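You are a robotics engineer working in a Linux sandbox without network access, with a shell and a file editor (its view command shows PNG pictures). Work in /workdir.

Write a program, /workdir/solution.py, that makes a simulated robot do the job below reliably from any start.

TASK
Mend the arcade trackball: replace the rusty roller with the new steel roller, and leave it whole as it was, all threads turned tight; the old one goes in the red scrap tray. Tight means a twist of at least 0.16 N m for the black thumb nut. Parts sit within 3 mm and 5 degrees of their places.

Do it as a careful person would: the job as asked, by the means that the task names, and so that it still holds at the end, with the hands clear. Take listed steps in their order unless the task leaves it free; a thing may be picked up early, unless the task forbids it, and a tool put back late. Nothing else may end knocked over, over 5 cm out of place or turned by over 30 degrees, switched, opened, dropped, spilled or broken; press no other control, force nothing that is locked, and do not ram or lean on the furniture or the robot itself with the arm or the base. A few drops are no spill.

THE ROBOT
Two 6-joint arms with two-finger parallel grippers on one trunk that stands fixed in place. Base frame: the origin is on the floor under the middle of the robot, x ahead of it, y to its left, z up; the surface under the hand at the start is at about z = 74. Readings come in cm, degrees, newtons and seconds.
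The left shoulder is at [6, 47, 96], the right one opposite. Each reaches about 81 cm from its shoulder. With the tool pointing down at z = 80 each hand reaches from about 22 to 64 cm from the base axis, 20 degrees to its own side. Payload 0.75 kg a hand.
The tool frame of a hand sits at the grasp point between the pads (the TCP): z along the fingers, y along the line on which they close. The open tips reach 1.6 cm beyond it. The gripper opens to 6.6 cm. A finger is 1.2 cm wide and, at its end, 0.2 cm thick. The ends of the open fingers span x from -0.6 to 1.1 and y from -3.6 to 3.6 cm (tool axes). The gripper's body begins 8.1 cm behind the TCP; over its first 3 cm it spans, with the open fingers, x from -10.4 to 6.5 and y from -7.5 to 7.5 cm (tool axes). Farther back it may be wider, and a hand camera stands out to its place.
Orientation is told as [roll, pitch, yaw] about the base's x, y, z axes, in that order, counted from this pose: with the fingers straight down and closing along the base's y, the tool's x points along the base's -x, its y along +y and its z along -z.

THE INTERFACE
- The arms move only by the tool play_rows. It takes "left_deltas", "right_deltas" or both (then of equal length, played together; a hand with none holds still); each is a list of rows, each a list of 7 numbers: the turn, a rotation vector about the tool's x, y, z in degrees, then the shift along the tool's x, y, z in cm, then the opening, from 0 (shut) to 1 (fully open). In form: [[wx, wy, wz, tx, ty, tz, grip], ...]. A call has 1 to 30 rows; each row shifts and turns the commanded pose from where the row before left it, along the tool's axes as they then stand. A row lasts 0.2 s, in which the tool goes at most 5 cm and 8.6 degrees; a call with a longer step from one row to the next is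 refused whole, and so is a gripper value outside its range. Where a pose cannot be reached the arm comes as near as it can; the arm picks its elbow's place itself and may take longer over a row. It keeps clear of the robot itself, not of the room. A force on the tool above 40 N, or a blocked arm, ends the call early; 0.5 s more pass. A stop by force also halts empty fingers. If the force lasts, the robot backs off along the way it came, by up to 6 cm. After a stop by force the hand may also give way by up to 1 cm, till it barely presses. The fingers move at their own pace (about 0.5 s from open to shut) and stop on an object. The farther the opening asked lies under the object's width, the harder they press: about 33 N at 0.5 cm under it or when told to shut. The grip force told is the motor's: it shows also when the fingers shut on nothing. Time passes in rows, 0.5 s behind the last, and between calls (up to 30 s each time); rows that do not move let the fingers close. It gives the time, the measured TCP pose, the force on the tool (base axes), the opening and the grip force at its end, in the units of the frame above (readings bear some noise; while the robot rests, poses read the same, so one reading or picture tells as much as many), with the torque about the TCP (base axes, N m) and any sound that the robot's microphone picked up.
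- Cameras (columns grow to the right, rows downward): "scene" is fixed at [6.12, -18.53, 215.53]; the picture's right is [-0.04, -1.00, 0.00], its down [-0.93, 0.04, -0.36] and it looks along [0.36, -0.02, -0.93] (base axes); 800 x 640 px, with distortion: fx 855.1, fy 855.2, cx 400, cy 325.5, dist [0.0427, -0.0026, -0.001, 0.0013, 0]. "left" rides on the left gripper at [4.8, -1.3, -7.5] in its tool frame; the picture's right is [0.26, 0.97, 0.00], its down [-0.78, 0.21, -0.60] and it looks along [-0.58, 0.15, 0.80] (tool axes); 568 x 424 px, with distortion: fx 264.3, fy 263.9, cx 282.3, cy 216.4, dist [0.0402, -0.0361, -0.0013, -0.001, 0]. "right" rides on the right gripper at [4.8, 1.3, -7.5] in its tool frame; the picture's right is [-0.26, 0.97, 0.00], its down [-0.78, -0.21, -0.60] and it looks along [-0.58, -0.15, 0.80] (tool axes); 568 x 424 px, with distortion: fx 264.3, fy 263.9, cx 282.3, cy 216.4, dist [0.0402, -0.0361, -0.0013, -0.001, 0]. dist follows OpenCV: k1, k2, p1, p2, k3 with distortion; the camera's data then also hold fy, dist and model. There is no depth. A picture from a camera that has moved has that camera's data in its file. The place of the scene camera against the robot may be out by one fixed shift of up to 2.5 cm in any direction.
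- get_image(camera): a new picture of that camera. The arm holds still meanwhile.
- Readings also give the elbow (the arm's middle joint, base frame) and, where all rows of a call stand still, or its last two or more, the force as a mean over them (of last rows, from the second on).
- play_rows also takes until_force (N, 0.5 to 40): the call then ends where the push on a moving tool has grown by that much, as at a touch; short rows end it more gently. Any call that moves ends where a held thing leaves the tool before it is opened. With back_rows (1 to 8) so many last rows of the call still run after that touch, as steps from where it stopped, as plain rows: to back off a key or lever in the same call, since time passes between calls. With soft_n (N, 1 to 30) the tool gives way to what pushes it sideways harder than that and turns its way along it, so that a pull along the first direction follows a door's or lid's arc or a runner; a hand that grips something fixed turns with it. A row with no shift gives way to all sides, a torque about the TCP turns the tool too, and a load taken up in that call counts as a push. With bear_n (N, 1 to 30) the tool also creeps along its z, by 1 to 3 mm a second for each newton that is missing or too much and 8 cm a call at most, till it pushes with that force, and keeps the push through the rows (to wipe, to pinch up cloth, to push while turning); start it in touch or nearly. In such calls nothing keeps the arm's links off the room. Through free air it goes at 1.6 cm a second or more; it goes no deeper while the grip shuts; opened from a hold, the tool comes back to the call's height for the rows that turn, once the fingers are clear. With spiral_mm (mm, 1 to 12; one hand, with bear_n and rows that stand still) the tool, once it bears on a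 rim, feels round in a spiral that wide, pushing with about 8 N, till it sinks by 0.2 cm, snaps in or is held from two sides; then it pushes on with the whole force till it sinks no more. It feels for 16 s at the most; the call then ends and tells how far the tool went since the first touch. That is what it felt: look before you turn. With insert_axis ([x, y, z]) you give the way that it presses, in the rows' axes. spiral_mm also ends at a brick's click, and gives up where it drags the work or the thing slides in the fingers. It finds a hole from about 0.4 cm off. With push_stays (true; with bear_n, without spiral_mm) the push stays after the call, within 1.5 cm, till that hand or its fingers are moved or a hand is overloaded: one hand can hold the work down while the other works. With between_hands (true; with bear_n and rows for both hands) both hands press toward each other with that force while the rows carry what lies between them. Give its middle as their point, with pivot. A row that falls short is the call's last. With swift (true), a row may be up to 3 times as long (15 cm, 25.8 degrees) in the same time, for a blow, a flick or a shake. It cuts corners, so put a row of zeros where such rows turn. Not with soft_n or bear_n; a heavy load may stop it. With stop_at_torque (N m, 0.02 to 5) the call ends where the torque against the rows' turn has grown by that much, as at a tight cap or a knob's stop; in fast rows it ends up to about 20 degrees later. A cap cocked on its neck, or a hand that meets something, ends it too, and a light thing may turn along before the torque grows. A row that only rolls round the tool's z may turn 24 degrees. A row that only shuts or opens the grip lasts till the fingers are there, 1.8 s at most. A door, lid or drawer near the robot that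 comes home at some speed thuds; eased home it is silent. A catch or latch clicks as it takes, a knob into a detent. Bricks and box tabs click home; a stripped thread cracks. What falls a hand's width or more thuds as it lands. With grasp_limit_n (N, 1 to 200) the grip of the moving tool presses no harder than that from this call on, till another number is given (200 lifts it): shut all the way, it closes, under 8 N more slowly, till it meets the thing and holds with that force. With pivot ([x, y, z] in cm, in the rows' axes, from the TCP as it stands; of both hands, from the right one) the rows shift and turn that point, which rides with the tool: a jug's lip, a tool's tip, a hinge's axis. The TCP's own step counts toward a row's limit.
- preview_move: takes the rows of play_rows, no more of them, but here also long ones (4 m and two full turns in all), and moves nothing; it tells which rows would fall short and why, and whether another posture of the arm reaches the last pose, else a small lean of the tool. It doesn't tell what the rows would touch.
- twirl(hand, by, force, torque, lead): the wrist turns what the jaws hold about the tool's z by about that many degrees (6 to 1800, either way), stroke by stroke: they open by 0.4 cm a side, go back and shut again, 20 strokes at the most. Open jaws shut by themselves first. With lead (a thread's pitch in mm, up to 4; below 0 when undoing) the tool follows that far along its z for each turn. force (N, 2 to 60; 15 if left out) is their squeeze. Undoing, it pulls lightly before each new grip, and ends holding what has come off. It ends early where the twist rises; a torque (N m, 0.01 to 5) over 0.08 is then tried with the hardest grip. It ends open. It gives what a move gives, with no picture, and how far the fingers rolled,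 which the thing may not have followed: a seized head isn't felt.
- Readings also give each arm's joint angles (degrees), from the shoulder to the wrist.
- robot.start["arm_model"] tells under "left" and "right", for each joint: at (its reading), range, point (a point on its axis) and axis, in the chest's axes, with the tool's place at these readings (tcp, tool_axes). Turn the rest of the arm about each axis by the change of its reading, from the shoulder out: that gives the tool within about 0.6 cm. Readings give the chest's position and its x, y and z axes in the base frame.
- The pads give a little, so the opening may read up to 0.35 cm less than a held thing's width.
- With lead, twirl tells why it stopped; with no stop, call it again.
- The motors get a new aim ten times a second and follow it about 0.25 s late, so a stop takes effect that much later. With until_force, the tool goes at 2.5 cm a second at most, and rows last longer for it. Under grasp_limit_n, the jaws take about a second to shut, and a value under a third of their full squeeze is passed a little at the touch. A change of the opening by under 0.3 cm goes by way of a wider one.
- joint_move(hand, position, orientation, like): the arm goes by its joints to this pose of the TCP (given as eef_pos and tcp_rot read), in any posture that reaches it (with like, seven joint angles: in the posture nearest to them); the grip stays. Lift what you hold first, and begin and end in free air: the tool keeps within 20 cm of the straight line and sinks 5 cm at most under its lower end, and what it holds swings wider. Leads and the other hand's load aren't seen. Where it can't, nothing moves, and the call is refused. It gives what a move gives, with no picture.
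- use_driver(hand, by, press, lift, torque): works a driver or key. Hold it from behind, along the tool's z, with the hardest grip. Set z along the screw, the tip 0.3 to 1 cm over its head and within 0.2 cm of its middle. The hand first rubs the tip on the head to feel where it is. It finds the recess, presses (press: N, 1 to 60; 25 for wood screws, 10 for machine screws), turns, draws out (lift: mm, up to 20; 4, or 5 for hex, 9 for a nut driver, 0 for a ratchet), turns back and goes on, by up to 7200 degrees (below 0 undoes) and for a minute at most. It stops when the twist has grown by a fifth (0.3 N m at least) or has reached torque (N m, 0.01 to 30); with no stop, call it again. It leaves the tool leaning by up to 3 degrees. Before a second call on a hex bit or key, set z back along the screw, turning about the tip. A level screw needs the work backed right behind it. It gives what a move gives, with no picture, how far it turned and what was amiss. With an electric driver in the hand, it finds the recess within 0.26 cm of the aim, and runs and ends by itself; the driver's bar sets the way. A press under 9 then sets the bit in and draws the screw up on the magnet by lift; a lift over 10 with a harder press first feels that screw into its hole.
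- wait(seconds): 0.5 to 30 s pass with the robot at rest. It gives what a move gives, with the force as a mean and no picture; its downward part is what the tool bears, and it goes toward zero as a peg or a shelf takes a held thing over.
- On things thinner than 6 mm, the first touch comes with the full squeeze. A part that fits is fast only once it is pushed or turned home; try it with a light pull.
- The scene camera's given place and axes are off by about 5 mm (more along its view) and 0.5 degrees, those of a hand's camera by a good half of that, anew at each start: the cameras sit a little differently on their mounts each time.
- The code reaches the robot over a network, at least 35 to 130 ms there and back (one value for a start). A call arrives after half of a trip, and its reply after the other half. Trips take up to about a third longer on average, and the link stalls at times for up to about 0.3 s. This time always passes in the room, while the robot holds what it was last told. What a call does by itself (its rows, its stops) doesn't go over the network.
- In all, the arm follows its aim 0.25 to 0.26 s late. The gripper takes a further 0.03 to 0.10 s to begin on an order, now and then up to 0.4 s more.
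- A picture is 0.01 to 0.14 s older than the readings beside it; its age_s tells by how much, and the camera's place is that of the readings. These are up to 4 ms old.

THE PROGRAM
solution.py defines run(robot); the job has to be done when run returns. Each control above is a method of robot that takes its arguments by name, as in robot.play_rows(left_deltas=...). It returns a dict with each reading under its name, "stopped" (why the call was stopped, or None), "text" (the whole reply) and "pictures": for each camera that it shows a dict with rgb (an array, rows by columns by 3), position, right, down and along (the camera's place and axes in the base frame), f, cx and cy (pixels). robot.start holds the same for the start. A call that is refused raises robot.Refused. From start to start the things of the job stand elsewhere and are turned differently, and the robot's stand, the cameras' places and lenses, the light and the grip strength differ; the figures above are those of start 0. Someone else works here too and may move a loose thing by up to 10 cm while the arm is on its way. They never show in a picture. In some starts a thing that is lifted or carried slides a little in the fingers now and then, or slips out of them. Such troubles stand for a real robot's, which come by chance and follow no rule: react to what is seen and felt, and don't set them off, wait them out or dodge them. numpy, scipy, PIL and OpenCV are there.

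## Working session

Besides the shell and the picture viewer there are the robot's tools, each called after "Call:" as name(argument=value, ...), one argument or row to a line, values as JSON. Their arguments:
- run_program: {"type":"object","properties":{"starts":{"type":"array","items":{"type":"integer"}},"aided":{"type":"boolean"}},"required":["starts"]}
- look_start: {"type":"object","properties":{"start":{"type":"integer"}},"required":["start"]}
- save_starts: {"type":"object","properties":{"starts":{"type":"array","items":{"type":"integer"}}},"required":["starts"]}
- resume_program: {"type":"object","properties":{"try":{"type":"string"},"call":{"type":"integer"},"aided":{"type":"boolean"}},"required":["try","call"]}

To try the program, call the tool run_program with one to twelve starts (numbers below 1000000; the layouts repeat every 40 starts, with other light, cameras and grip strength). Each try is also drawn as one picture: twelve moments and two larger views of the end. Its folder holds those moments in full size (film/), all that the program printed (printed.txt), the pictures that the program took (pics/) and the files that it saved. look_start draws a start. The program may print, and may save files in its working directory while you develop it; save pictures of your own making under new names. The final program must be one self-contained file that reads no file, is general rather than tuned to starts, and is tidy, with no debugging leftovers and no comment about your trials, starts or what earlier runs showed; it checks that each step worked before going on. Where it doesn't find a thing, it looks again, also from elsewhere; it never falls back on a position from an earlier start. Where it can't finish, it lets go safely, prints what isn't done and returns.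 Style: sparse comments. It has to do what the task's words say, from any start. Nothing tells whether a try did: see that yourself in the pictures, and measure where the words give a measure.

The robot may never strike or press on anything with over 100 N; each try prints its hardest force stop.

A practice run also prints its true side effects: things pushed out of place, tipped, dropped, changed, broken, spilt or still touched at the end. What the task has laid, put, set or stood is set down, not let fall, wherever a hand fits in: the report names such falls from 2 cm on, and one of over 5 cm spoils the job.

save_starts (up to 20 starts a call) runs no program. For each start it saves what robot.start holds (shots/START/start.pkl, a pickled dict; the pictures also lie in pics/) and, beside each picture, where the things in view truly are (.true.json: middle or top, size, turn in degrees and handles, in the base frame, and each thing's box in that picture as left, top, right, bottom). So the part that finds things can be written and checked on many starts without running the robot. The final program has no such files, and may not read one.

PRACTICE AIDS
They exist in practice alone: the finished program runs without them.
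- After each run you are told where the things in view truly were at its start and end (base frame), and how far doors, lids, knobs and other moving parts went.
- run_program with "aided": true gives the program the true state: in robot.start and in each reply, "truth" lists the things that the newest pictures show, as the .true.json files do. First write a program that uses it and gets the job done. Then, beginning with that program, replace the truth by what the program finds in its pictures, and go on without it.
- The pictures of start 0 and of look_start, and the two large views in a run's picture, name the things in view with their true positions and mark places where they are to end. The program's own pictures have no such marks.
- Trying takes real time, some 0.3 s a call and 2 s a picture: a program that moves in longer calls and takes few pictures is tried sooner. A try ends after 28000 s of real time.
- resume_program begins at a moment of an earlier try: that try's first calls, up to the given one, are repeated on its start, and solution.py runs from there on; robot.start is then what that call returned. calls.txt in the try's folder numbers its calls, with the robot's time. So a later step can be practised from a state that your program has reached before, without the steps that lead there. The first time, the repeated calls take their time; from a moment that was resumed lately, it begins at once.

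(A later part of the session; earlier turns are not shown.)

View /workdir/pics/m.png

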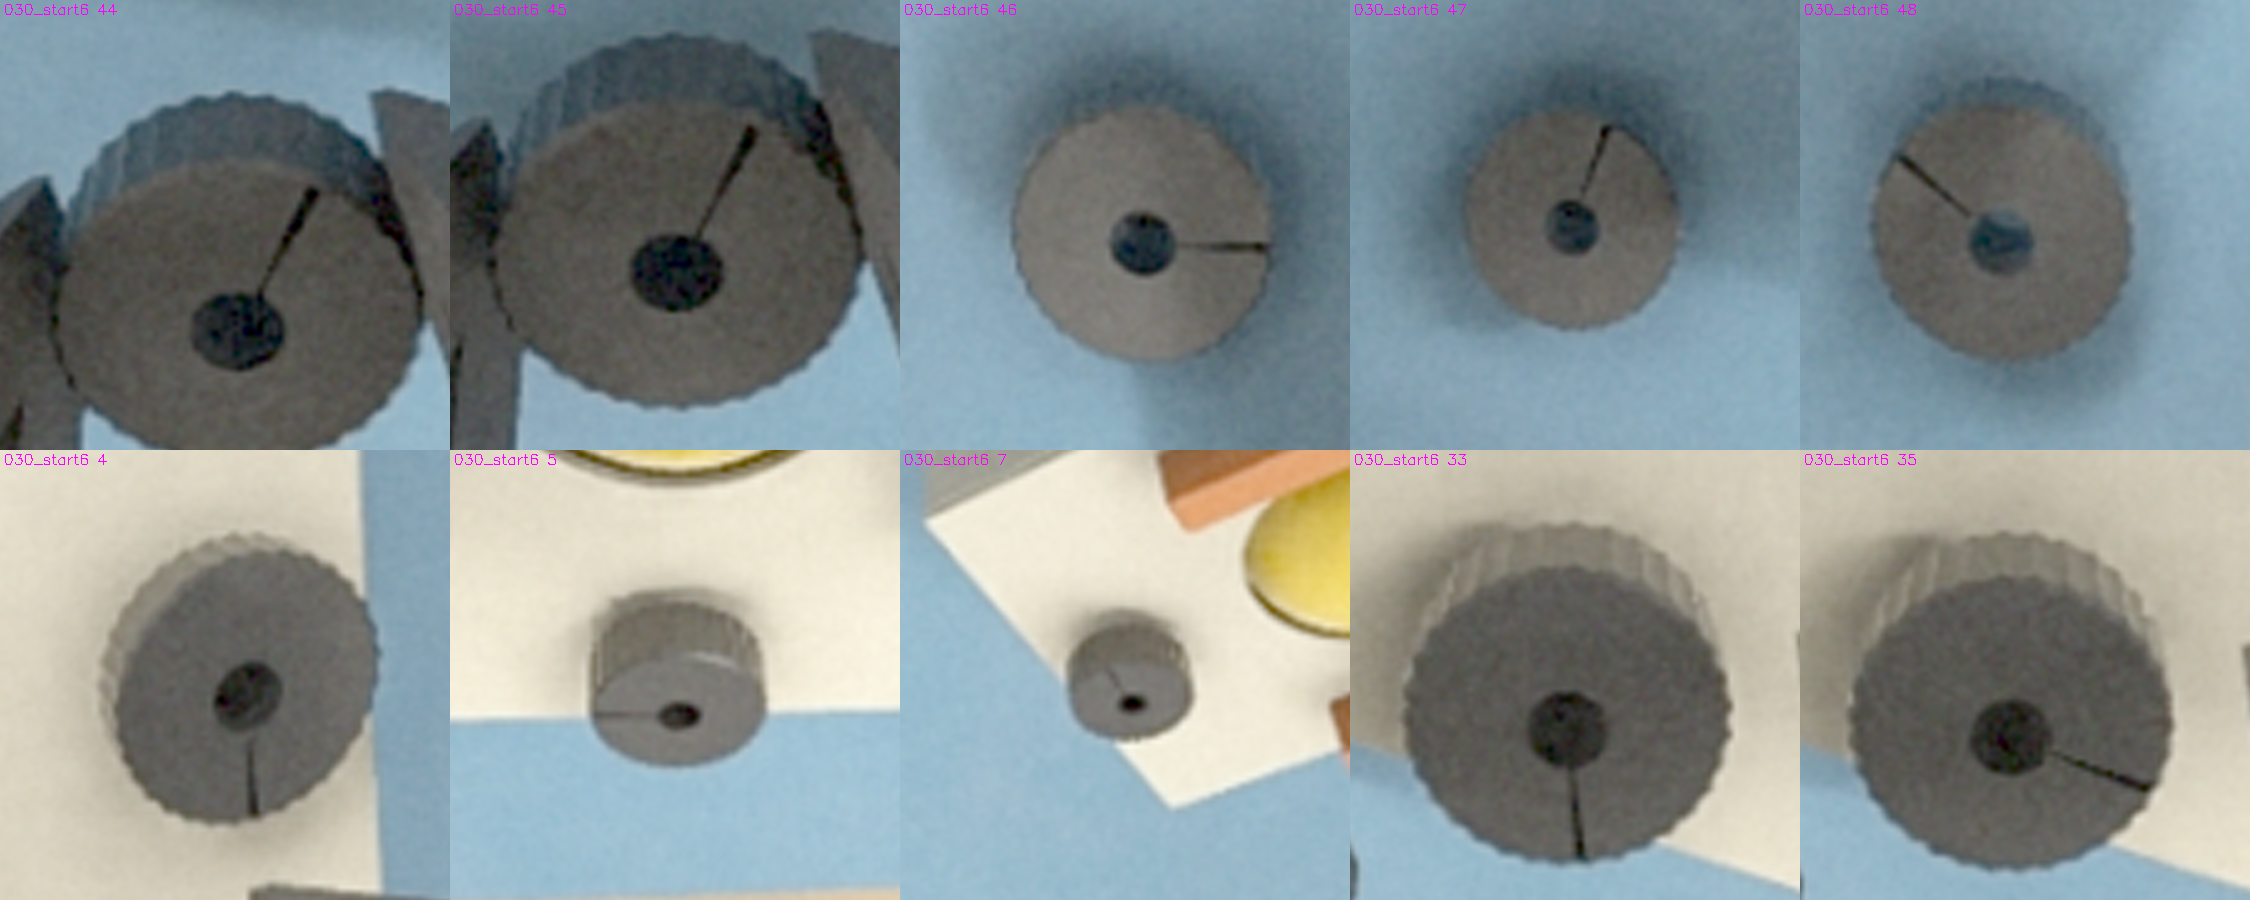

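```bash
cd /workdir && wc -l src/*.py dev/*.py && cat src/a_geom.py src/b_parts.py
```

```text
   171 src/a_geom.py
   176 src/b_parts.py
   231 src/c_vision.py
   280 src/d_arm.py
   391 src/e_bench.py
   203 src/f_job.py
    13 dev/a3.py
    18 dev/a4.py
     9 dev/a5.py
    14 dev/a6.py
    40 dev/base0.py
    16 dev/col1.py
    70 dev/cov1.py
    21 dev/d1.py
    28 dev/d2.py
    16 dev/d3.py
    25 dev/d4.py
    18 dev/d5.py
    26 dev/d6.py
    55 dev/dbg.py
    24 dev/e1.py
    34 dev/e2.py
    28 dev/e3.py
     5 dev/ed.py
    23 dev/fing1.py
    59 dev/fing2.py
     5 dev/h1.py
    63 dev/hooks.py
    15 dev/id1.py
    31 dev/kin1.py
    22 dev/kin2.py
    21 dev/kin3.py
    22 dev/kin4.py
    16 dev/m1.py
    15 dev/m10.py
    11 dev/m11.py
    23 dev/m12.py
    22 dev/m13.py
    26 dev/m14.py
    14 dev/m2.py
     9 dev/m20.py
    18 dev/m3.py
    25 dev/m4.py
    34 dev/m5.py
    22 dev/m6.py
    27 dev/m7.py
    39 dev/m8.py
    25 dev/m9.py
    17 dev/mk.py
    13 dev/mont.py
    60 dev/o.py
     3 dev/t1.py
     9 dev/ts.py
    45 dev/v0.py
  2646 total
"""Replaces the rusty roller of the arcade trackball.

Lengths are in cm, angles in degrees. Poses are 4x4 matrices in the work frame: its origin lies
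on the work board under the seated ball, x points to the stud and z up.
"""
import itertools

import cv2
import numpy as np
from scipy.spatial.transform import Rotation

inv = np.linalg.inv
norm = np.linalg.norm
X, Y, Z = np.eye(3)
HOME = np.eye(4)
FINGERS_DOWN = np.diag([-1.0, 1.0, -1.0])
TABLE_HEIGHT = 74
TRIES = 7


class Stuck(Exception):
    """A step could not be done."""


class Mishap(Stuck):
    """A step went wrong in a way that another try may mend."""


# ---------------------------------------------------------------- geometry

def turn(vector):
    return cv2.Rodrigues(np.radians(np.asarray(vector, float)))[0]


def turn_of(R):
    return Rotation.from_matrix(R).as_rotvec(degrees=True)


def frame(point=(0, 0, 0), R=np.eye(3)):
    T = np.eye(4)
    T[:3, :3], T[:3, 3] = R, point
    return T


def flat(point, yaw=0.0):
    return frame(point, turn(Z * yaw))


def twist(six):
    return frame(six[3:], turn(six[:3]))


def apply(T, points):
    return np.asarray(points, float) @ T[:3, :3].T + T[:3, 3]


def apply_each(poses, points):
    poses = np.asarray(poses)
    return points @ np.swapaxes(poses[..., :3, :3], -1, -2) + poses[..., None, :3, 3]


def gap(goal, now):
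    return np.r_[turn_of(goal[:3, :3] @ now[:3, :3].T), goal[:3, 3] - now[:3, 3]]


def raised(T, height):
    return frame(Z * height) @ T


def unit(vector):
    return vector / max(norm(vector), 1e-9)


def heading(vector):
    return np.degrees(np.arctan2(vector[..., 1], vector[..., 0]))


def wrap(angle):
    return (angle + 180) % 360 - 180


def swing(a, b):
    """The rotation vector that takes direction a to direction b."""
    axis = np.cross(a, b)
    return unit(axis) * np.degrees(np.arctan2(norm(axis), a @ b))


def ramp(value, low, high):
    return np.clip((value - low) / (high - low), 0, 1)


def robust_fit(residuals, x, sigma, scale, steps=3):
    """Reweighted Gauss-Newton with a zero-mean prior on x."""
    for _ in range(steps):
        r = residuals(x)
        J = np.array([(residuals(x + e) - r) / 1e-3 for e in np.eye(len(x)) * 1e-3])
        weight = 1 / (1 + (r / scale) ** 2) ** 2 / max(scale, 1) ** 2
        x = x - np.linalg.solve(J * weight @ J.T + np.diag(sigma ** -2.0), J @ (weight * r) + x / sigma ** 2)
    return x


class Shape:
    """An axis-aligned box, cylinder or sphere; `rounded` names the axes in which it is round."""

    def __init__(self, colour, centre, half, rounded='', solid=True):
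        self.colour, self.solid = colour, solid
        self.centre, self.half = np.array(centre, float), np.array(half, float)
        self.rounded = np.array([axis in rounded for axis in 'xyz'])

    def vertices(self, eye):
        angles = np.linspace(0, 2 * np.pi, 40, endpoint=False)
        circle = np.c_[np.cos(angles), np.sin(angles)]
        if self.rounded.all():
            sight = eye - self.centre
            near = min(self.half[0] / norm(sight), 0.99)
            rim = np.c_[circle * np.sqrt(1 - near ** 2), np.full(len(circle), near)]
            corners = rim @ turn(swing(Z, sight)).T
        elif self.rounded.any():
            corners = np.ones((len(circle), 3))
            corners[:, self.rounded] = circle
            corners = np.r_[corners, -corners]
        else:
            corners = np.array(list(itertools.product((-1, 1), repeat=3)))
        return self.centre + corners * self.half

    def hides(self, eye, points):
        half = np.maximum(self.half - 0.03, 0.01)
        start, way = (eye - self.centre) / half, (points - eye) / half + 1e-9
        ends = np.sort([(-1 - start) / way, (1 - start) / way], axis=0)
        enter, leave = np.maximum(ends[0].max(1), 0), np.minimum(ends[1].min(1), 1)
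        if self.rounded.any():
            start, way = start[self.rounded], way[:, self.rounded]
            a, b = (way ** 2).sum(1), way @ start
            root = np.sqrt(np.maximum(b ** 2 - a * (start @ start - 1), 0))
            enter, leave = np.maximum(enter, (-b - root) / a), np.minimum(leave, (-b + root) / a)
        return enter < leave

    def surface(self, spacing=1.0):
        counts = (2 * self.half / spacing).astype(int) + 2
        grid = np.array(list(itertools.product(*[np.linspace(-1, 1, count) for count in counts])))
        grid = grid[np.abs(grid).max(1) == 1]
        grid[:, self.rounded] /= np.maximum(norm(grid[:, self.rounded], axis=1, keepdims=True), 1)
        return self.centre + grid * self.half

    def distance(self, points):
        """Signed distance of points from the surface."""
        local = points - self.centre
        beyond = (np.abs(local) - self.half)[:, ~self.rounded]
        if self.rounded.any():
            beyond = np.c_[beyond, norm(local[:, self.rounded], axis=1) - self.half[self.rounded][0]]
        return norm(np.maximum(beyond, 0), axis=1) + np.minimum(beyond.max(1), 0)


def box(colour, xs, ys, zs, solid=True):
    limits = np.array([xs, ys, zs], float)
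    return Shape(colour, limits.mean(1), np.abs(limits[:, 1] - limits[:, 0]) / 2, solid=solid)


def walls(xs, ys, top):
    return [*[box(None, (x, x + inward), ys, (0, top)) for x, inward in zip(xs, (0.3, -0.3))],
            *[box(None, xs, (y, y + inward), (0, top)) for y, inward in zip(ys, (0.3, -0.3))]]


def post(colour, x, y, radius, zs, solid=True):
    return Shape(colour, (x, y, np.mean(zs)), (radius, radius, (zs[1] - zs[0]) / 2), 'xy', solid)


def shaft(colour, radius, xs):
    return Shape(colour, (np.mean(xs), 0, 0), ((xs[1] - xs[0]) / 2, radius, radius), 'yz')


# ---------------------------------------------------------------- the hand and the things

FULL_OPENING, FULL_GRIP = 6.6, 200
PINCH = np.array([0.3, 0, 1.25])
# Corners of the finger on the tool's +y side, with y counted from its pad.
TIP_FRONT, TIP_BACK = np.array([0.872, 0.012, 1.629]), np.array([-0.079, 0.003, 1.61])
TIP_OUTER = np.array([0.872, 0.246, 1.629])
ROOT_BACK, ROOT_OUTER = np.array([-2.489, 0.672, -5.0]), np.array([1.918, 2.412, -3.5])
FINGER = np.array([TIP_FRONT, TIP_BACK, TIP_OUTER, ROOT_OUTER, (-3.1, 0.8, -6.5), (1.9, 0.5, -3.5),
                   (2, 4.5, -6), (-3.1, 4.5, -6.5)])
KNUCKLE = np.array([(x, y, z) for x, z in ((1.9, -3.4), (2.6, -3.9), (3.0, -4.8), (2.6, -7.5), (-1, -7.5))
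                    for y in (0.45, 2.9)] + [(1.5, 4.5, -7.5)])
FINGER_EDGES = np.array([tip + (np.array(root) - tip) * share for share in (0, 0.1, 0.2, 0.3, 0.42, 0.6, 0.8, 1, 1.3)
                         for tip, root in ((TIP_FRONT, (2.4, 0.5, -3.5)), (TIP_BACK, (-2, 0.5, -3.5)),
                                           (TIP_OUTER, ROOT_OUTER), (TIP_BACK + Y * 0.23, (-2, 2.4, -3.5)))])
HAND_BODY = np.array([*itertools.product((-3.3, 0, 3.3), np.linspace(-8, 8, 9), (-7.6, -11)),
                      *itertools.product((-11, -8.5, -6), (-3, 0, 3), (-9.5, -15)),
                      *itertools.product((5, 7), (-3, -1, 1, 3), (-6.6, -9.5))])
CAMERA_MOUNT = {'left': twist([-31.163, -23.965, 72.438, 4.82, -1.28, -7.46]),
                'right': twist([-25.679, -33.357, 100.808, 4.82, 1.28, -7.36])}
# How far a fit may turn a thing about x, y, z and shift it along them.
SLIDING = (0.01, 0.01, 3, 0.5, 0.5, 0.001)
TUMBLING = (3, 3, 6, 0.5, 0.5, 0.3)
PINCHED = (0.5, 5, 0.5, 0.4, 0.08, 0.2)


def hand_points(opening):
    finger = FINGER_EDGES + Y * opening / 2
    return np.vstack([finger, finger * [1, -1, 1], HAND_BODY])


def hand_axes(yaw, pitch=0.0):
    """Tool axes; a positive pitch swings the fingers out along `yaw`."""
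    return turn(Z * yaw) @ turn(Y * -pitch) @ FINGERS_DOWN


def hand_at(point, R, local=PINCH):
    """The tool pose with axes R that has the tool's point `local` at `point`."""
    return frame(np.asarray(point, float) - R @ local, R)


def spins(axis, angles):
    return np.array([frame(R=turn(axis * angle)) for angle in angles])


def circle(radius, z, count=12):
    return [turn(Z * 360 * k / count) @ X * radius + Z * z for k in range(count)]


def border(xs, ys, z):
    corners = np.array([(xs[0], ys[0], z), (xs[1], ys[0], z), (xs[1], ys[1], z), (xs[0], ys[1], z)], float)
    return np.linspace(corners, np.roll(corners, 1, axis=0), 5, endpoint=False).reshape(-1, 3)


class Thing:
    """Something on the bench, described in its own frame.

    resting: its pose on level ground; deck: the height at which it bears other things;
    signs: colours expected at points, by which it is spotted; freedom: how it can be displaced;
    grasps: tool poses that hold it, each with a penalty; spins: turns that leave it the same.
    """
    pose = deck = None
    resting = HOME
    freedom = SLIDING
    yaws = (0,)
    spins = HOME[None]

    def surface(self, spacing=1.0):
        return np.vstack([shape.surface(spacing) for shape in self.shapes])

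    def distance_from(self, pose):
        """How far it sticks out of the space that it would fill at a pose."""
        return max(shape.distance(apply(inv(pose) @ self.pose, shape.surface())).max() for shape in self.shapes)


class Board(Thing):
    name = 'work board'
    thickness = 0.8
    shapes = [box('blue', (-15, 15), (-40, 40), (-thickness, 0))]
    signs = [('blue', border((-14.3, 14.3), (-39.3, 39.3), 0)), ('not blue', border((-16, 16), (-41, 41), 0))]
    yaws = range(-90, 90)


class Tray(Thing):
    name = 'scrap tray'
    deck = 0.4
    shapes = [box('red', (-5, 5), (-6, 6), (0, 2.5), solid=False), *walls((-5, 5), (-6, 6), 2.5)]
    signs = [('red', border((-4.3, 4.3), (-5.3, 5.3), 2.3)), ('not red', border((-6, 6), (-7, 7), 1.5))]
    yaws = range(-90, 90, 10)


class Ring(Thing):
    name = 'ball rest'
    seat = flat((0, 0, 3.1))
    shapes = [post('dark', 0, 0, 2.05, (0, 0.8))]
    signs = [('dark', circle(1.78, 0.5)), ('not dark', circle(0.7, 0.4)), ('blue', circle(2.9, 0.4))]


class Housing(Thing):
    name = 'housing'
    deck = 0.4
    ball_seat, cover_seat = flat((0, 0, 4.8)), flat((0, 0, 6.5))
    roller_seats = flat((-2.5, -1.5, 2.3), -90), flat((1.5, 2.5, 2.3))
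    forks = [box(None, *apply(seat, [(x - 0.2, -1.1, -1.9), (x + 0.2, 1.1, 0.7)]).T)
             for seat in roller_seats for x in (-2.25, 2.25)]
    shapes = [box('black', (-5.5, 7.2), (-5.5, 5.5), (0.4, 3.8), solid=False), *walls((-5.5, 7.2), (-5.5, 5.5), 3.8),
              post('black', 5.6, 0, 0.7, (0.4, 6.2)), post(None, 5.6, 0, 0.3, (6.2, 7.1)), *forks,
              post(None, 1.75, -1.75, 0.7, (0.4, 3)),
              *[post(None, x, y, 0.35, (0, 4.6)) for x in (-4.85, 6.55) for y in (-4.85, 4.85)]]
    signs = [('dark', border((-5.35, 7.05), (-5.35, 5.35), 3.3)), ('dark', [(5.6, 0, 5)]),
             ('not dark', border((-6.5, 8.2), (-6.5, 6.5), 3.3))]
    yaws = range(0, 360, 4)


class Cover(Thing):
    name = 'cover'
    deck, freedom = 0, TUMBLING
    nut_seat = flat((5.6, 0, 0.7))
    bars = [box('orange', (-0.95, 2.55), (3.75 * side, 4.65 * side), (0, 1.48)) for side in (-1, 1)]
    shapes = [box('cream', (-5.5, 7.2), (-5.5, 5.5), (-2.7, 0)), *bars]
    signs = [*[('orange', [(x, y, 3.8) for x in (-0.6, 0.8, 2.2)]) for y in (-4.2, 4.2)],
             ('cream', border((-5, 6.7), (-5, 5), 2.7)), ('not cream', circle(1.9, 2.7))]
    resting = flat((0, 0, 2.7))
    yaws = range(0, 360, 4)
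    width, opening = 0.9, 2.4
    grasps = [(hand_at((0.8, y, 0.65), hand_axes(yaw, pitch)), 0)
              for y in (-4.2, 4.2) for yaw in (0, 180) for pitch in range(-30, 31, 2)]


class Ball(Thing):
    name = 'ball'
    freedom = TUMBLING
    shapes = [Shape('yellowish', (0, 0, 0), [2.86] * 3, 'xyz')]
    signs = [('yellow', circle(2.3, 2.86)), ('not yellow', circle(4, 2.86))]
    resting = flat((0, 0, 2.86))
    width, opening = 5.6, FULL_OPENING
    grasps = [(hand_at((0, 0, 0), hand_axes(0, pitch), PINCH - Z * 0.3), 0) for pitch in range(0, 45, 2)]
    spins = spins(Z, range(0, 360, 10))


class Nut(Thing):
    name = 'thumb nut'
    freedom = TUMBLING
    shapes = [post('dark', 0, 0, 1.27, (-0.7, 0.7))]
    signs = [('dark', circle(0.9, 0.9)), ('not dark', circle(2.5, 0.9))] * 2
    resting = flat((0, 0, 0.7))
    width, opening = 2.45, 3.6
    grasps = [(hand_at((0, 0, 0.1), hand_axes(0, pitch)), 0) for pitch in range(0, 37)]
    spins = spins(Z, range(0, 360, 4))


class Roller(Thing):
    """Its x axis points to the toothed wheel, which the hand's camera should face."""
    freedom = TUMBLING
    resting = frame((0, 0, 0.88), turn(Y * -5.2))
    yaws = range(0, 360, 8)
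    width, opening = 1.3, 2.2
    grasps = [(hand_at((x, 0, 0), hand_axes(yaw, pitch), PINCH - Z * deeper), 8 * abs(x) - 10 * deeper + 8 - yaw / 30)
              for x in (-1, -0.5, 0, 0.5, 1) for yaw in (0, 180) for pitch in range(-35, 36, 5) for deeper in (0, 0.2)]
    spins = spins(X, range(-36, 37, 3))

    def __init__(self, name, colour):
        self.name = name
        self.shapes = [shaft(colour, 0.66, (-2, 2)), shaft('steel', 0.5, (-2.5, -2)), shaft(None, 0.5, (2, 2.5)),
                       shaft('dark', 1.13, (2.82, 3.02))]
        self.signs = [*[(colour, [(x * side, 0, 1) for x in np.linspace(0, 1.8, 5)]) for side in (-1, 1)],
                      *[('dark', [(2.92, y * side, 1.2) for y in (0.55, 0.8)]) for side in (-1, 1)],
                      ('not ' + colour, [(x, y, 0.8) for x in (-1, 0, 1, 2, 3.8) for y in (-1.5, 1.5)] + [(4, 0, 0.8)]),
                      ('not dark', [(x, y, 0.8) for x in (1, 2, 3.8) for y in (-1.7, 1.7)] + [(4.2, 0, 0.8)])]


TRACKBALL_SIGNS = [('yellow', circle(1.2, 7.2)), ('dark', [(5.6, 0, 7.6) + point for point in circle(0.6, 0)]),
                   ('orange', [(x, y, 7.6) for x in (-0.3, 0.8, 1.9) for y in (-4.2, 4.2)]),
                   ('cream', [(x, y, 6.5) for x in (-4.3, 5.8) for y in (-3.8, 3.8)])]
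```

```bash
cd /workdir && cat src/c_vision.py
```

```text
# ---------------------------------------------------------------- pictures

BOARD_TINT = (-0.42, -0.27)
# Soft colour classes of a = log(R/G), b = log(G/B) and v = log brightness against the board's.
COLOURS = {
    'blue': lambda a, b, v: ramp(-a - b, 0.3, 0.5),
    'yellow': lambda a, b, v: ramp(b - a, 0.4, 0.7),
    'yellowish': lambda a, b, v: 1.5 * ramp(b, -0.2, 1) * ramp(v, -1.2, -0.6),
    'orange': lambda a, b, v: ramp(np.minimum(a, b), 0.33, 0.45),
    'red': lambda a, b, v: ramp(a - b, 0.3, 0.55),
    'cream': lambda a, b, v: ramp(-abs(a - 0.02), -0.19, -0.1) * ramp(v, -0.8, -0.4) * ramp(-b, -0.6, -0.3),
    'wood': lambda a, b, v: ramp(a + b, 0.17, 0.27) * ramp(-a - b, -0.8, -0.6) * ramp(v, -0.9, -0.6),
    'ground': lambda *tones: COLOURS['blue'](*tones) + COLOURS['wood'](*tones),
    'steel': lambda a, b, v: ramp(a + b, -0.5, -0.25) * ramp(-a - b, -0.27, -0.1) * ramp(v, -0.9, -0.5),
    'dark': lambda a, b, v: np.maximum(0.1 - v, 0),
    'black': lambda a, b, v: np.maximum(ramp(-v, 0.2, 1.1), ramp(-v, 0.05, 0.35) * (1 - COLOURS['ground'](a, b, v))),
}
COLOURS['rust'] = COLOURS['orange']
# Metal mirrors what is around it, so any edge may be its outline.
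SHINY = ['steel', 'rust']


class View:
    """A picture with its lens; T is the camera's pose."""

    def __init__(self, picture):
        self.lens = picture
        self.rgb = np.asarray(picture['rgb'])
        axes = np.c_[picture['right'], picture['down'], picture['along']]
        self.T = frame(picture['position'], turn(turn_of(axes)))
        self.blind = np.zeros(self.rgb.shape[:2], np.uint8)
        self.smooth = cv2.GaussianBlur(self.rgb.astype(np.float32), (0, 0), 0.7)
        log = np.log(self.smooth + 8)
        a, b, v = log[..., 0] - log[..., 1], log[..., 1] - log[..., 2], log.mean(2)
        board = (a < -0.2) & (a + b < -0.3) & (b < -0.05) & (self.rgb.max(2) > 50)
        usual = [np.median(c[board]) for c in (a, b, v)] if board.sum() > 500 else (-0.38, -0.22, 4.8)
        self.tones = a - usual[0] + BOARD_TINT[0], b - usual[1] + BOARD_TINT[1], v - usual[2]
        self.classes = {}

    def colour(self, name):
        if name not in self.classes:
            self.classes[name] = (1 - self.colour(name[4:]) if name.startswith('not ')
                                  else COLOURS[name](*self.tones).astype(np.float32))
        return self.classes[name]

    def project(self, points, camera=None):
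        camera = self.T if camera is None else camera
        local = (np.asarray(points, float) - camera[:3, 3]) @ camera[:3, :3]
        depth = np.maximum(local[..., 2], 0.05)
        x, y = local[..., 0] / depth, local[..., 1] / depth
        k1, k2, p1, p2 = self.lens.get('dist', np.zeros(5))[:4]
        u, v = np.clip(x, -1.5, 1.5), np.clip(y, -1.5, 1.5)
        r2 = np.minimum(x * x + y * y, 2.2)
        radial = 1 + r2 * (k1 + k2 * r2)
        x = x * radial + 2 * p1 * u * v + p2 * (r2 + 2 * u * u)
        y = y * radial + 2 * p2 * u * v + p1 * (r2 + 2 * v * v)
        f = self.lens['f']
        return np.stack([f * x + self.lens['cx'], self.lens.get('fy', f) * y + self.lens['cy']], -1)

    def at_height(self, pixel, z):
        f = self.lens['f']
        K = np.array([[f, 0, self.lens['cx']], [0, self.lens.get('fy', f), self.lens['cy']], [0, 0, 1]])
        dist = np.array(self.lens.get('dist', np.zeros(5)), float)
        ray = self.T[:3, :3] @ np.r_[cv2.undistortPoints(np.array([[pixel]], float), K, dist).ravel(), 1]
        return self.T[:3, 3] + ray * (z - self.T[2, 3]) / ray[2]

    def pixels_per_cm(self, point):
        return self.lens['f'] / norm(point - self.T[:3, 3], axis=-1)

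    def shows(self, pixels):
        return sample(1 - self.blind, pixels) > 0

    def blobs(self, colour, least=6):
        """Centre and area of each patch of a colour, largest first."""
        _, _, stats, centres = cv2.connectedComponentsWithStats((self.colour(colour) > 0.5).astype(np.uint8))
        order = 1 + np.argsort(-stats[1:, 4])
        return [(centres[i], stats[i, 4]) for i in order if stats[i, 4] >= least]

    def outline(self, shapes, T, others=(), spacing=4.0):
        """Visible silhouette points of a part (in its frame), their picture normals and colours."""
        eye = apply(inv(T), self.T[:3, 3])
        points, normals, colours = [], [], []
        for shape in shapes:
            if shape.colour is None:
                continue
            corners = shape.vertices(eye)
            pixels = self.project(apply(T, corners))
            hull = cv2.convexHull(pixels.astype(np.float32), returnPoints=False).ravel()
            after = np.roll(hull, -1)
            sides = pixels[after] - pixels[hull]
            length = np.maximum(norm(sides, axis=1), 1e-6)
            run = np.r_[0, np.cumsum(np.minimum(length, 60 * spacing))]
            at = np.interp(np.arange(spacing / 2, run[-1], spacing), run, np.arange(len(run)))
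            side = np.minimum(at.astype(int), len(hull) - 1)
            share = (at - side)[:, None]
            points.append(corners[hull[side]] * (1 - share) + corners[after[side]] * share)
            normals.append((sides[:, ::-1] * [1, -1] / length[:, None])[side])
            colours += [shape.colour] * len(side)
        points, normals = np.vstack(points), np.vstack(normals)
        keep = self.sees(apply(T, points), [(shapes, T), *[body for body in others if body[0] is not shapes]])
        return points[keep], normals[keep], np.array(colours)[keep]

    def sees(self, points, bodies):
        keep = self.shows(self.project(points))
        rays = points - self.T[:3, 3]
        lengths = norm(rays, axis=1)
        for shapes, T in bodies:
            eye, local = apply(inv(T), self.T[:3, 3]), apply(inv(T), points)
            for shape in shapes:
                sight = T[:3, :3] @ (shape.centre - eye)
                near = keep & (sight @ sight - (rays @ sight / lengths) ** 2 < shape.half @ shape.half)
                if shape.solid and near.any():
                    keep[near] = ~shape.hides(eye, local[near])
        return keep

    def edges(self, shapes, T, reach, others=()):
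        """Matches the outline to colour edges: points, pixels found, normals and how many were sought."""
        points, normals, colours = self.outline(shapes, T, others)
        steps = np.arange(-reach - 2.5, reach + 2.6, 0.5)
        pixels = self.project(apply(T, points))
        lines = pixels[:, None] + normals[:, None] * steps[:, None]
        inside = np.zeros(lines.shape[:2])
        for colour in set(colours):
            inside[colours == colour] = sample(self.colour(colour), lines[colours == colour])
        rgb = sample(self.smooth, lines)
        slope = norm(rgb[:, 3:-7] - rgb[:, 7:-3], axis=2)
        shiny = np.isin(colours, SHINY)[:, None] * (1 - sample(self.colour('ground'), lines[:, :-10]))
        gate = ramp(np.maximum(inside[:, :-10] - inside[:, 10:], 0.2 * shiny), 0.05, 0.35) * self.shows(lines[:, 5:-5])
        steps = steps[5:-5]
        peak = (slope[:, 1:-1] >= slope[:, :-2]) & (slope[:, 1:-1] > slope[:, 2:]) & (slope[:, 1:-1] > 8)
        merit = peak * (np.sqrt(slope) * gate * np.exp(-0.5 * (steps / reach) ** 2))[:, 1:-1]
        rows, best = np.arange(len(points)), merit.argmax(1)
        before, top, behind = (slope[rows, best + k] for k in range(3))
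        offset = steps[best + 1] + 0.25 * (before - behind) / np.minimum(before - 2 * top + behind, -1e-6)
        found = merit[rows, best] > 1
        return points[found], (pixels + normals * offset[:, None])[found], normals[found], len(points)


def sample(image, pixels):
    """Values of an image at an array of pixels; zero outside it."""
    count = pixels.size // 2
    grid = np.zeros((count // 256 + 1, 256, 2), np.float32)
    grid.reshape(-1, 2)[:count] = np.clip(pixels.reshape(-1, 2), -9, 9000)
    values = cv2.remap(image, grid, None, cv2.INTER_LINEAR).reshape(-1, *image.shape[2:])
    return values[:count].reshape(pixels.shape[:-1] + image.shape[2:])


def fit_part(views, shapes, guess, freedom, others=(), reaches=(12, 8, 5, 3, 2), pivot=None):
    """Refines a part's pose on its edges. Gives the pose and the share of its outline that fits."""
    def moved(x):
        return pivot @ twist(x) @ local

    def residuals(x):
        T = moved(x)
        return np.concatenate([((view.project(apply(T, points)) - pixels) * normals).sum(1)
                               for view, (points, pixels, normals, _) in zip(views, matches)])

    pivot = frame(guess[:3, 3]) if pivot is None else pivot
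    x, local = np.zeros(6), inv(pivot) @ guess
    for reach in reaches:
        matches = [view.edges(shapes, moved(x), reach, others) for view in views]
        x = robust_fit(residuals, x, np.array(freedom, float), reach / 2)
    sought = sum(match[3] for match in matches)
    return moved(x), (np.abs(residuals(x)) < 1.2).sum() / max(sought, 20)


def colour_at(views, colour, points, others=()):
    """How much of a colour points have, as the mean over the views that see them."""
    total, count = np.full(len(points), 0.003), np.full(len(points), 0.01)
    for view in views:
        seen = view.sees(points, others)
        total[seen] += np.clip(sample(view.colour(colour), view.project(points[seen])), 0, 1)
        count += seen
    return total / count


def search(views, signs, centre, reach, level, yaws, others=(), step=0.3):
    """Scores flat poses near a centre by the colours at a thing's signs. Gives the best few, best first."""
    margin = int(max(norm(np.array(points)[:, :2], axis=1).max() for _, points in signs) / step) + 1
    size = 2 * int(reach / step) + 1
    ticks = (np.arange(size + 2 * margin) - size // 2 - margin) * step
    grid = np.stack(np.broadcast_arrays(centre[0] + ticks[:, None], centre[1] + ticks, 0), -1)
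    grid[..., 2] = level(grid)
    layers = {(colour, z): colour_at(views, colour, grid.reshape(-1, 3) + Z * z, others).reshape(grid.shape[:2])
              for colour, z in {(colour, points[0][2]) for colour, points in signs}}
    scores = np.ones((len(yaws), size, size))
    for (score, yaw), (colour, points) in itertools.product(zip(scores, yaws), signs):
        cells = np.rint(apply(flat((0, 0, 0), yaw), points)[:, :2] / step).astype(int) + margin
        score *= sum(layers[colour, points[0][2]][i:i + size, j:j + size] for i, j in cells) / len(cells)
    found, apart = [], int(2.5 / step)
    for _ in range(3):
        k, i, j = np.unravel_index(scores.argmax(), scores.shape)
        alike = np.abs(wrap(np.array(yaws) - yaws[k])) < 90
        around = alike, slice(max(i - apart, 0), i + apart), slice(max(j - apart, 0), j + apart)
        peak = np.argwhere(scores[around] >= 0.9 * scores[k, i, j])
        yaw = yaws[k] + wrap(np.array(yaws)[alike][peak[:, 0]] - yaws[k]).mean()
        point = grid[peak[:, 1] + around[1].start + margin, peak[:, 2] + around[2].start + margin].mean(0)
        found.append((scores[k, i, j], flat(point, yaw)))
        scores[around] = 0
    return found



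class Chart:
    """A map of the ground on which pictures have shown that no unknown thing stands."""
    cell, extent = 0.15, 45

    def __init__(self, ground):
        ticks = np.arange(-self.extent, self.extent, self.cell)
        self.points = np.stack(np.broadcast_arrays(ticks, ticks[:, None], 0), -1)
        self.points[..., 2] = ground(self.points) + 1
        self.bare = np.zeros(self.points.shape[:2], bool)
        self.mark(False)

    def mark(self, bare):
        self.bare[~self.bare] = bare
        inner, outer = (cv2.distanceTransform(mask.astype(np.uint8), cv2.DIST_L2, 5) for mask in (self.bare, ~self.bare))
        self.distance = (inner - outer) * self.cell

    def add_view(self, view):
        points = self.points[~self.bare]
        ground = cv2.erode((view.colour('ground') > 0.5) * (1 - view.blind), np.ones((3, 3), np.uint8))
        self.mark((sample(ground, view.project(points)) > 0) & (view.pixels_per_cm(points) > 7))

    def add_thing(self, thing):
        points = apply(inv(thing.pose), self.points[~self.bare])
        self.mark(np.any([shape.distance(points) < 0.25 for shape in thing.shapes], axis=0))

    def room(self, points):
        return sample(self.distance, (points[..., :2] + self.extent) / self.cell)
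```

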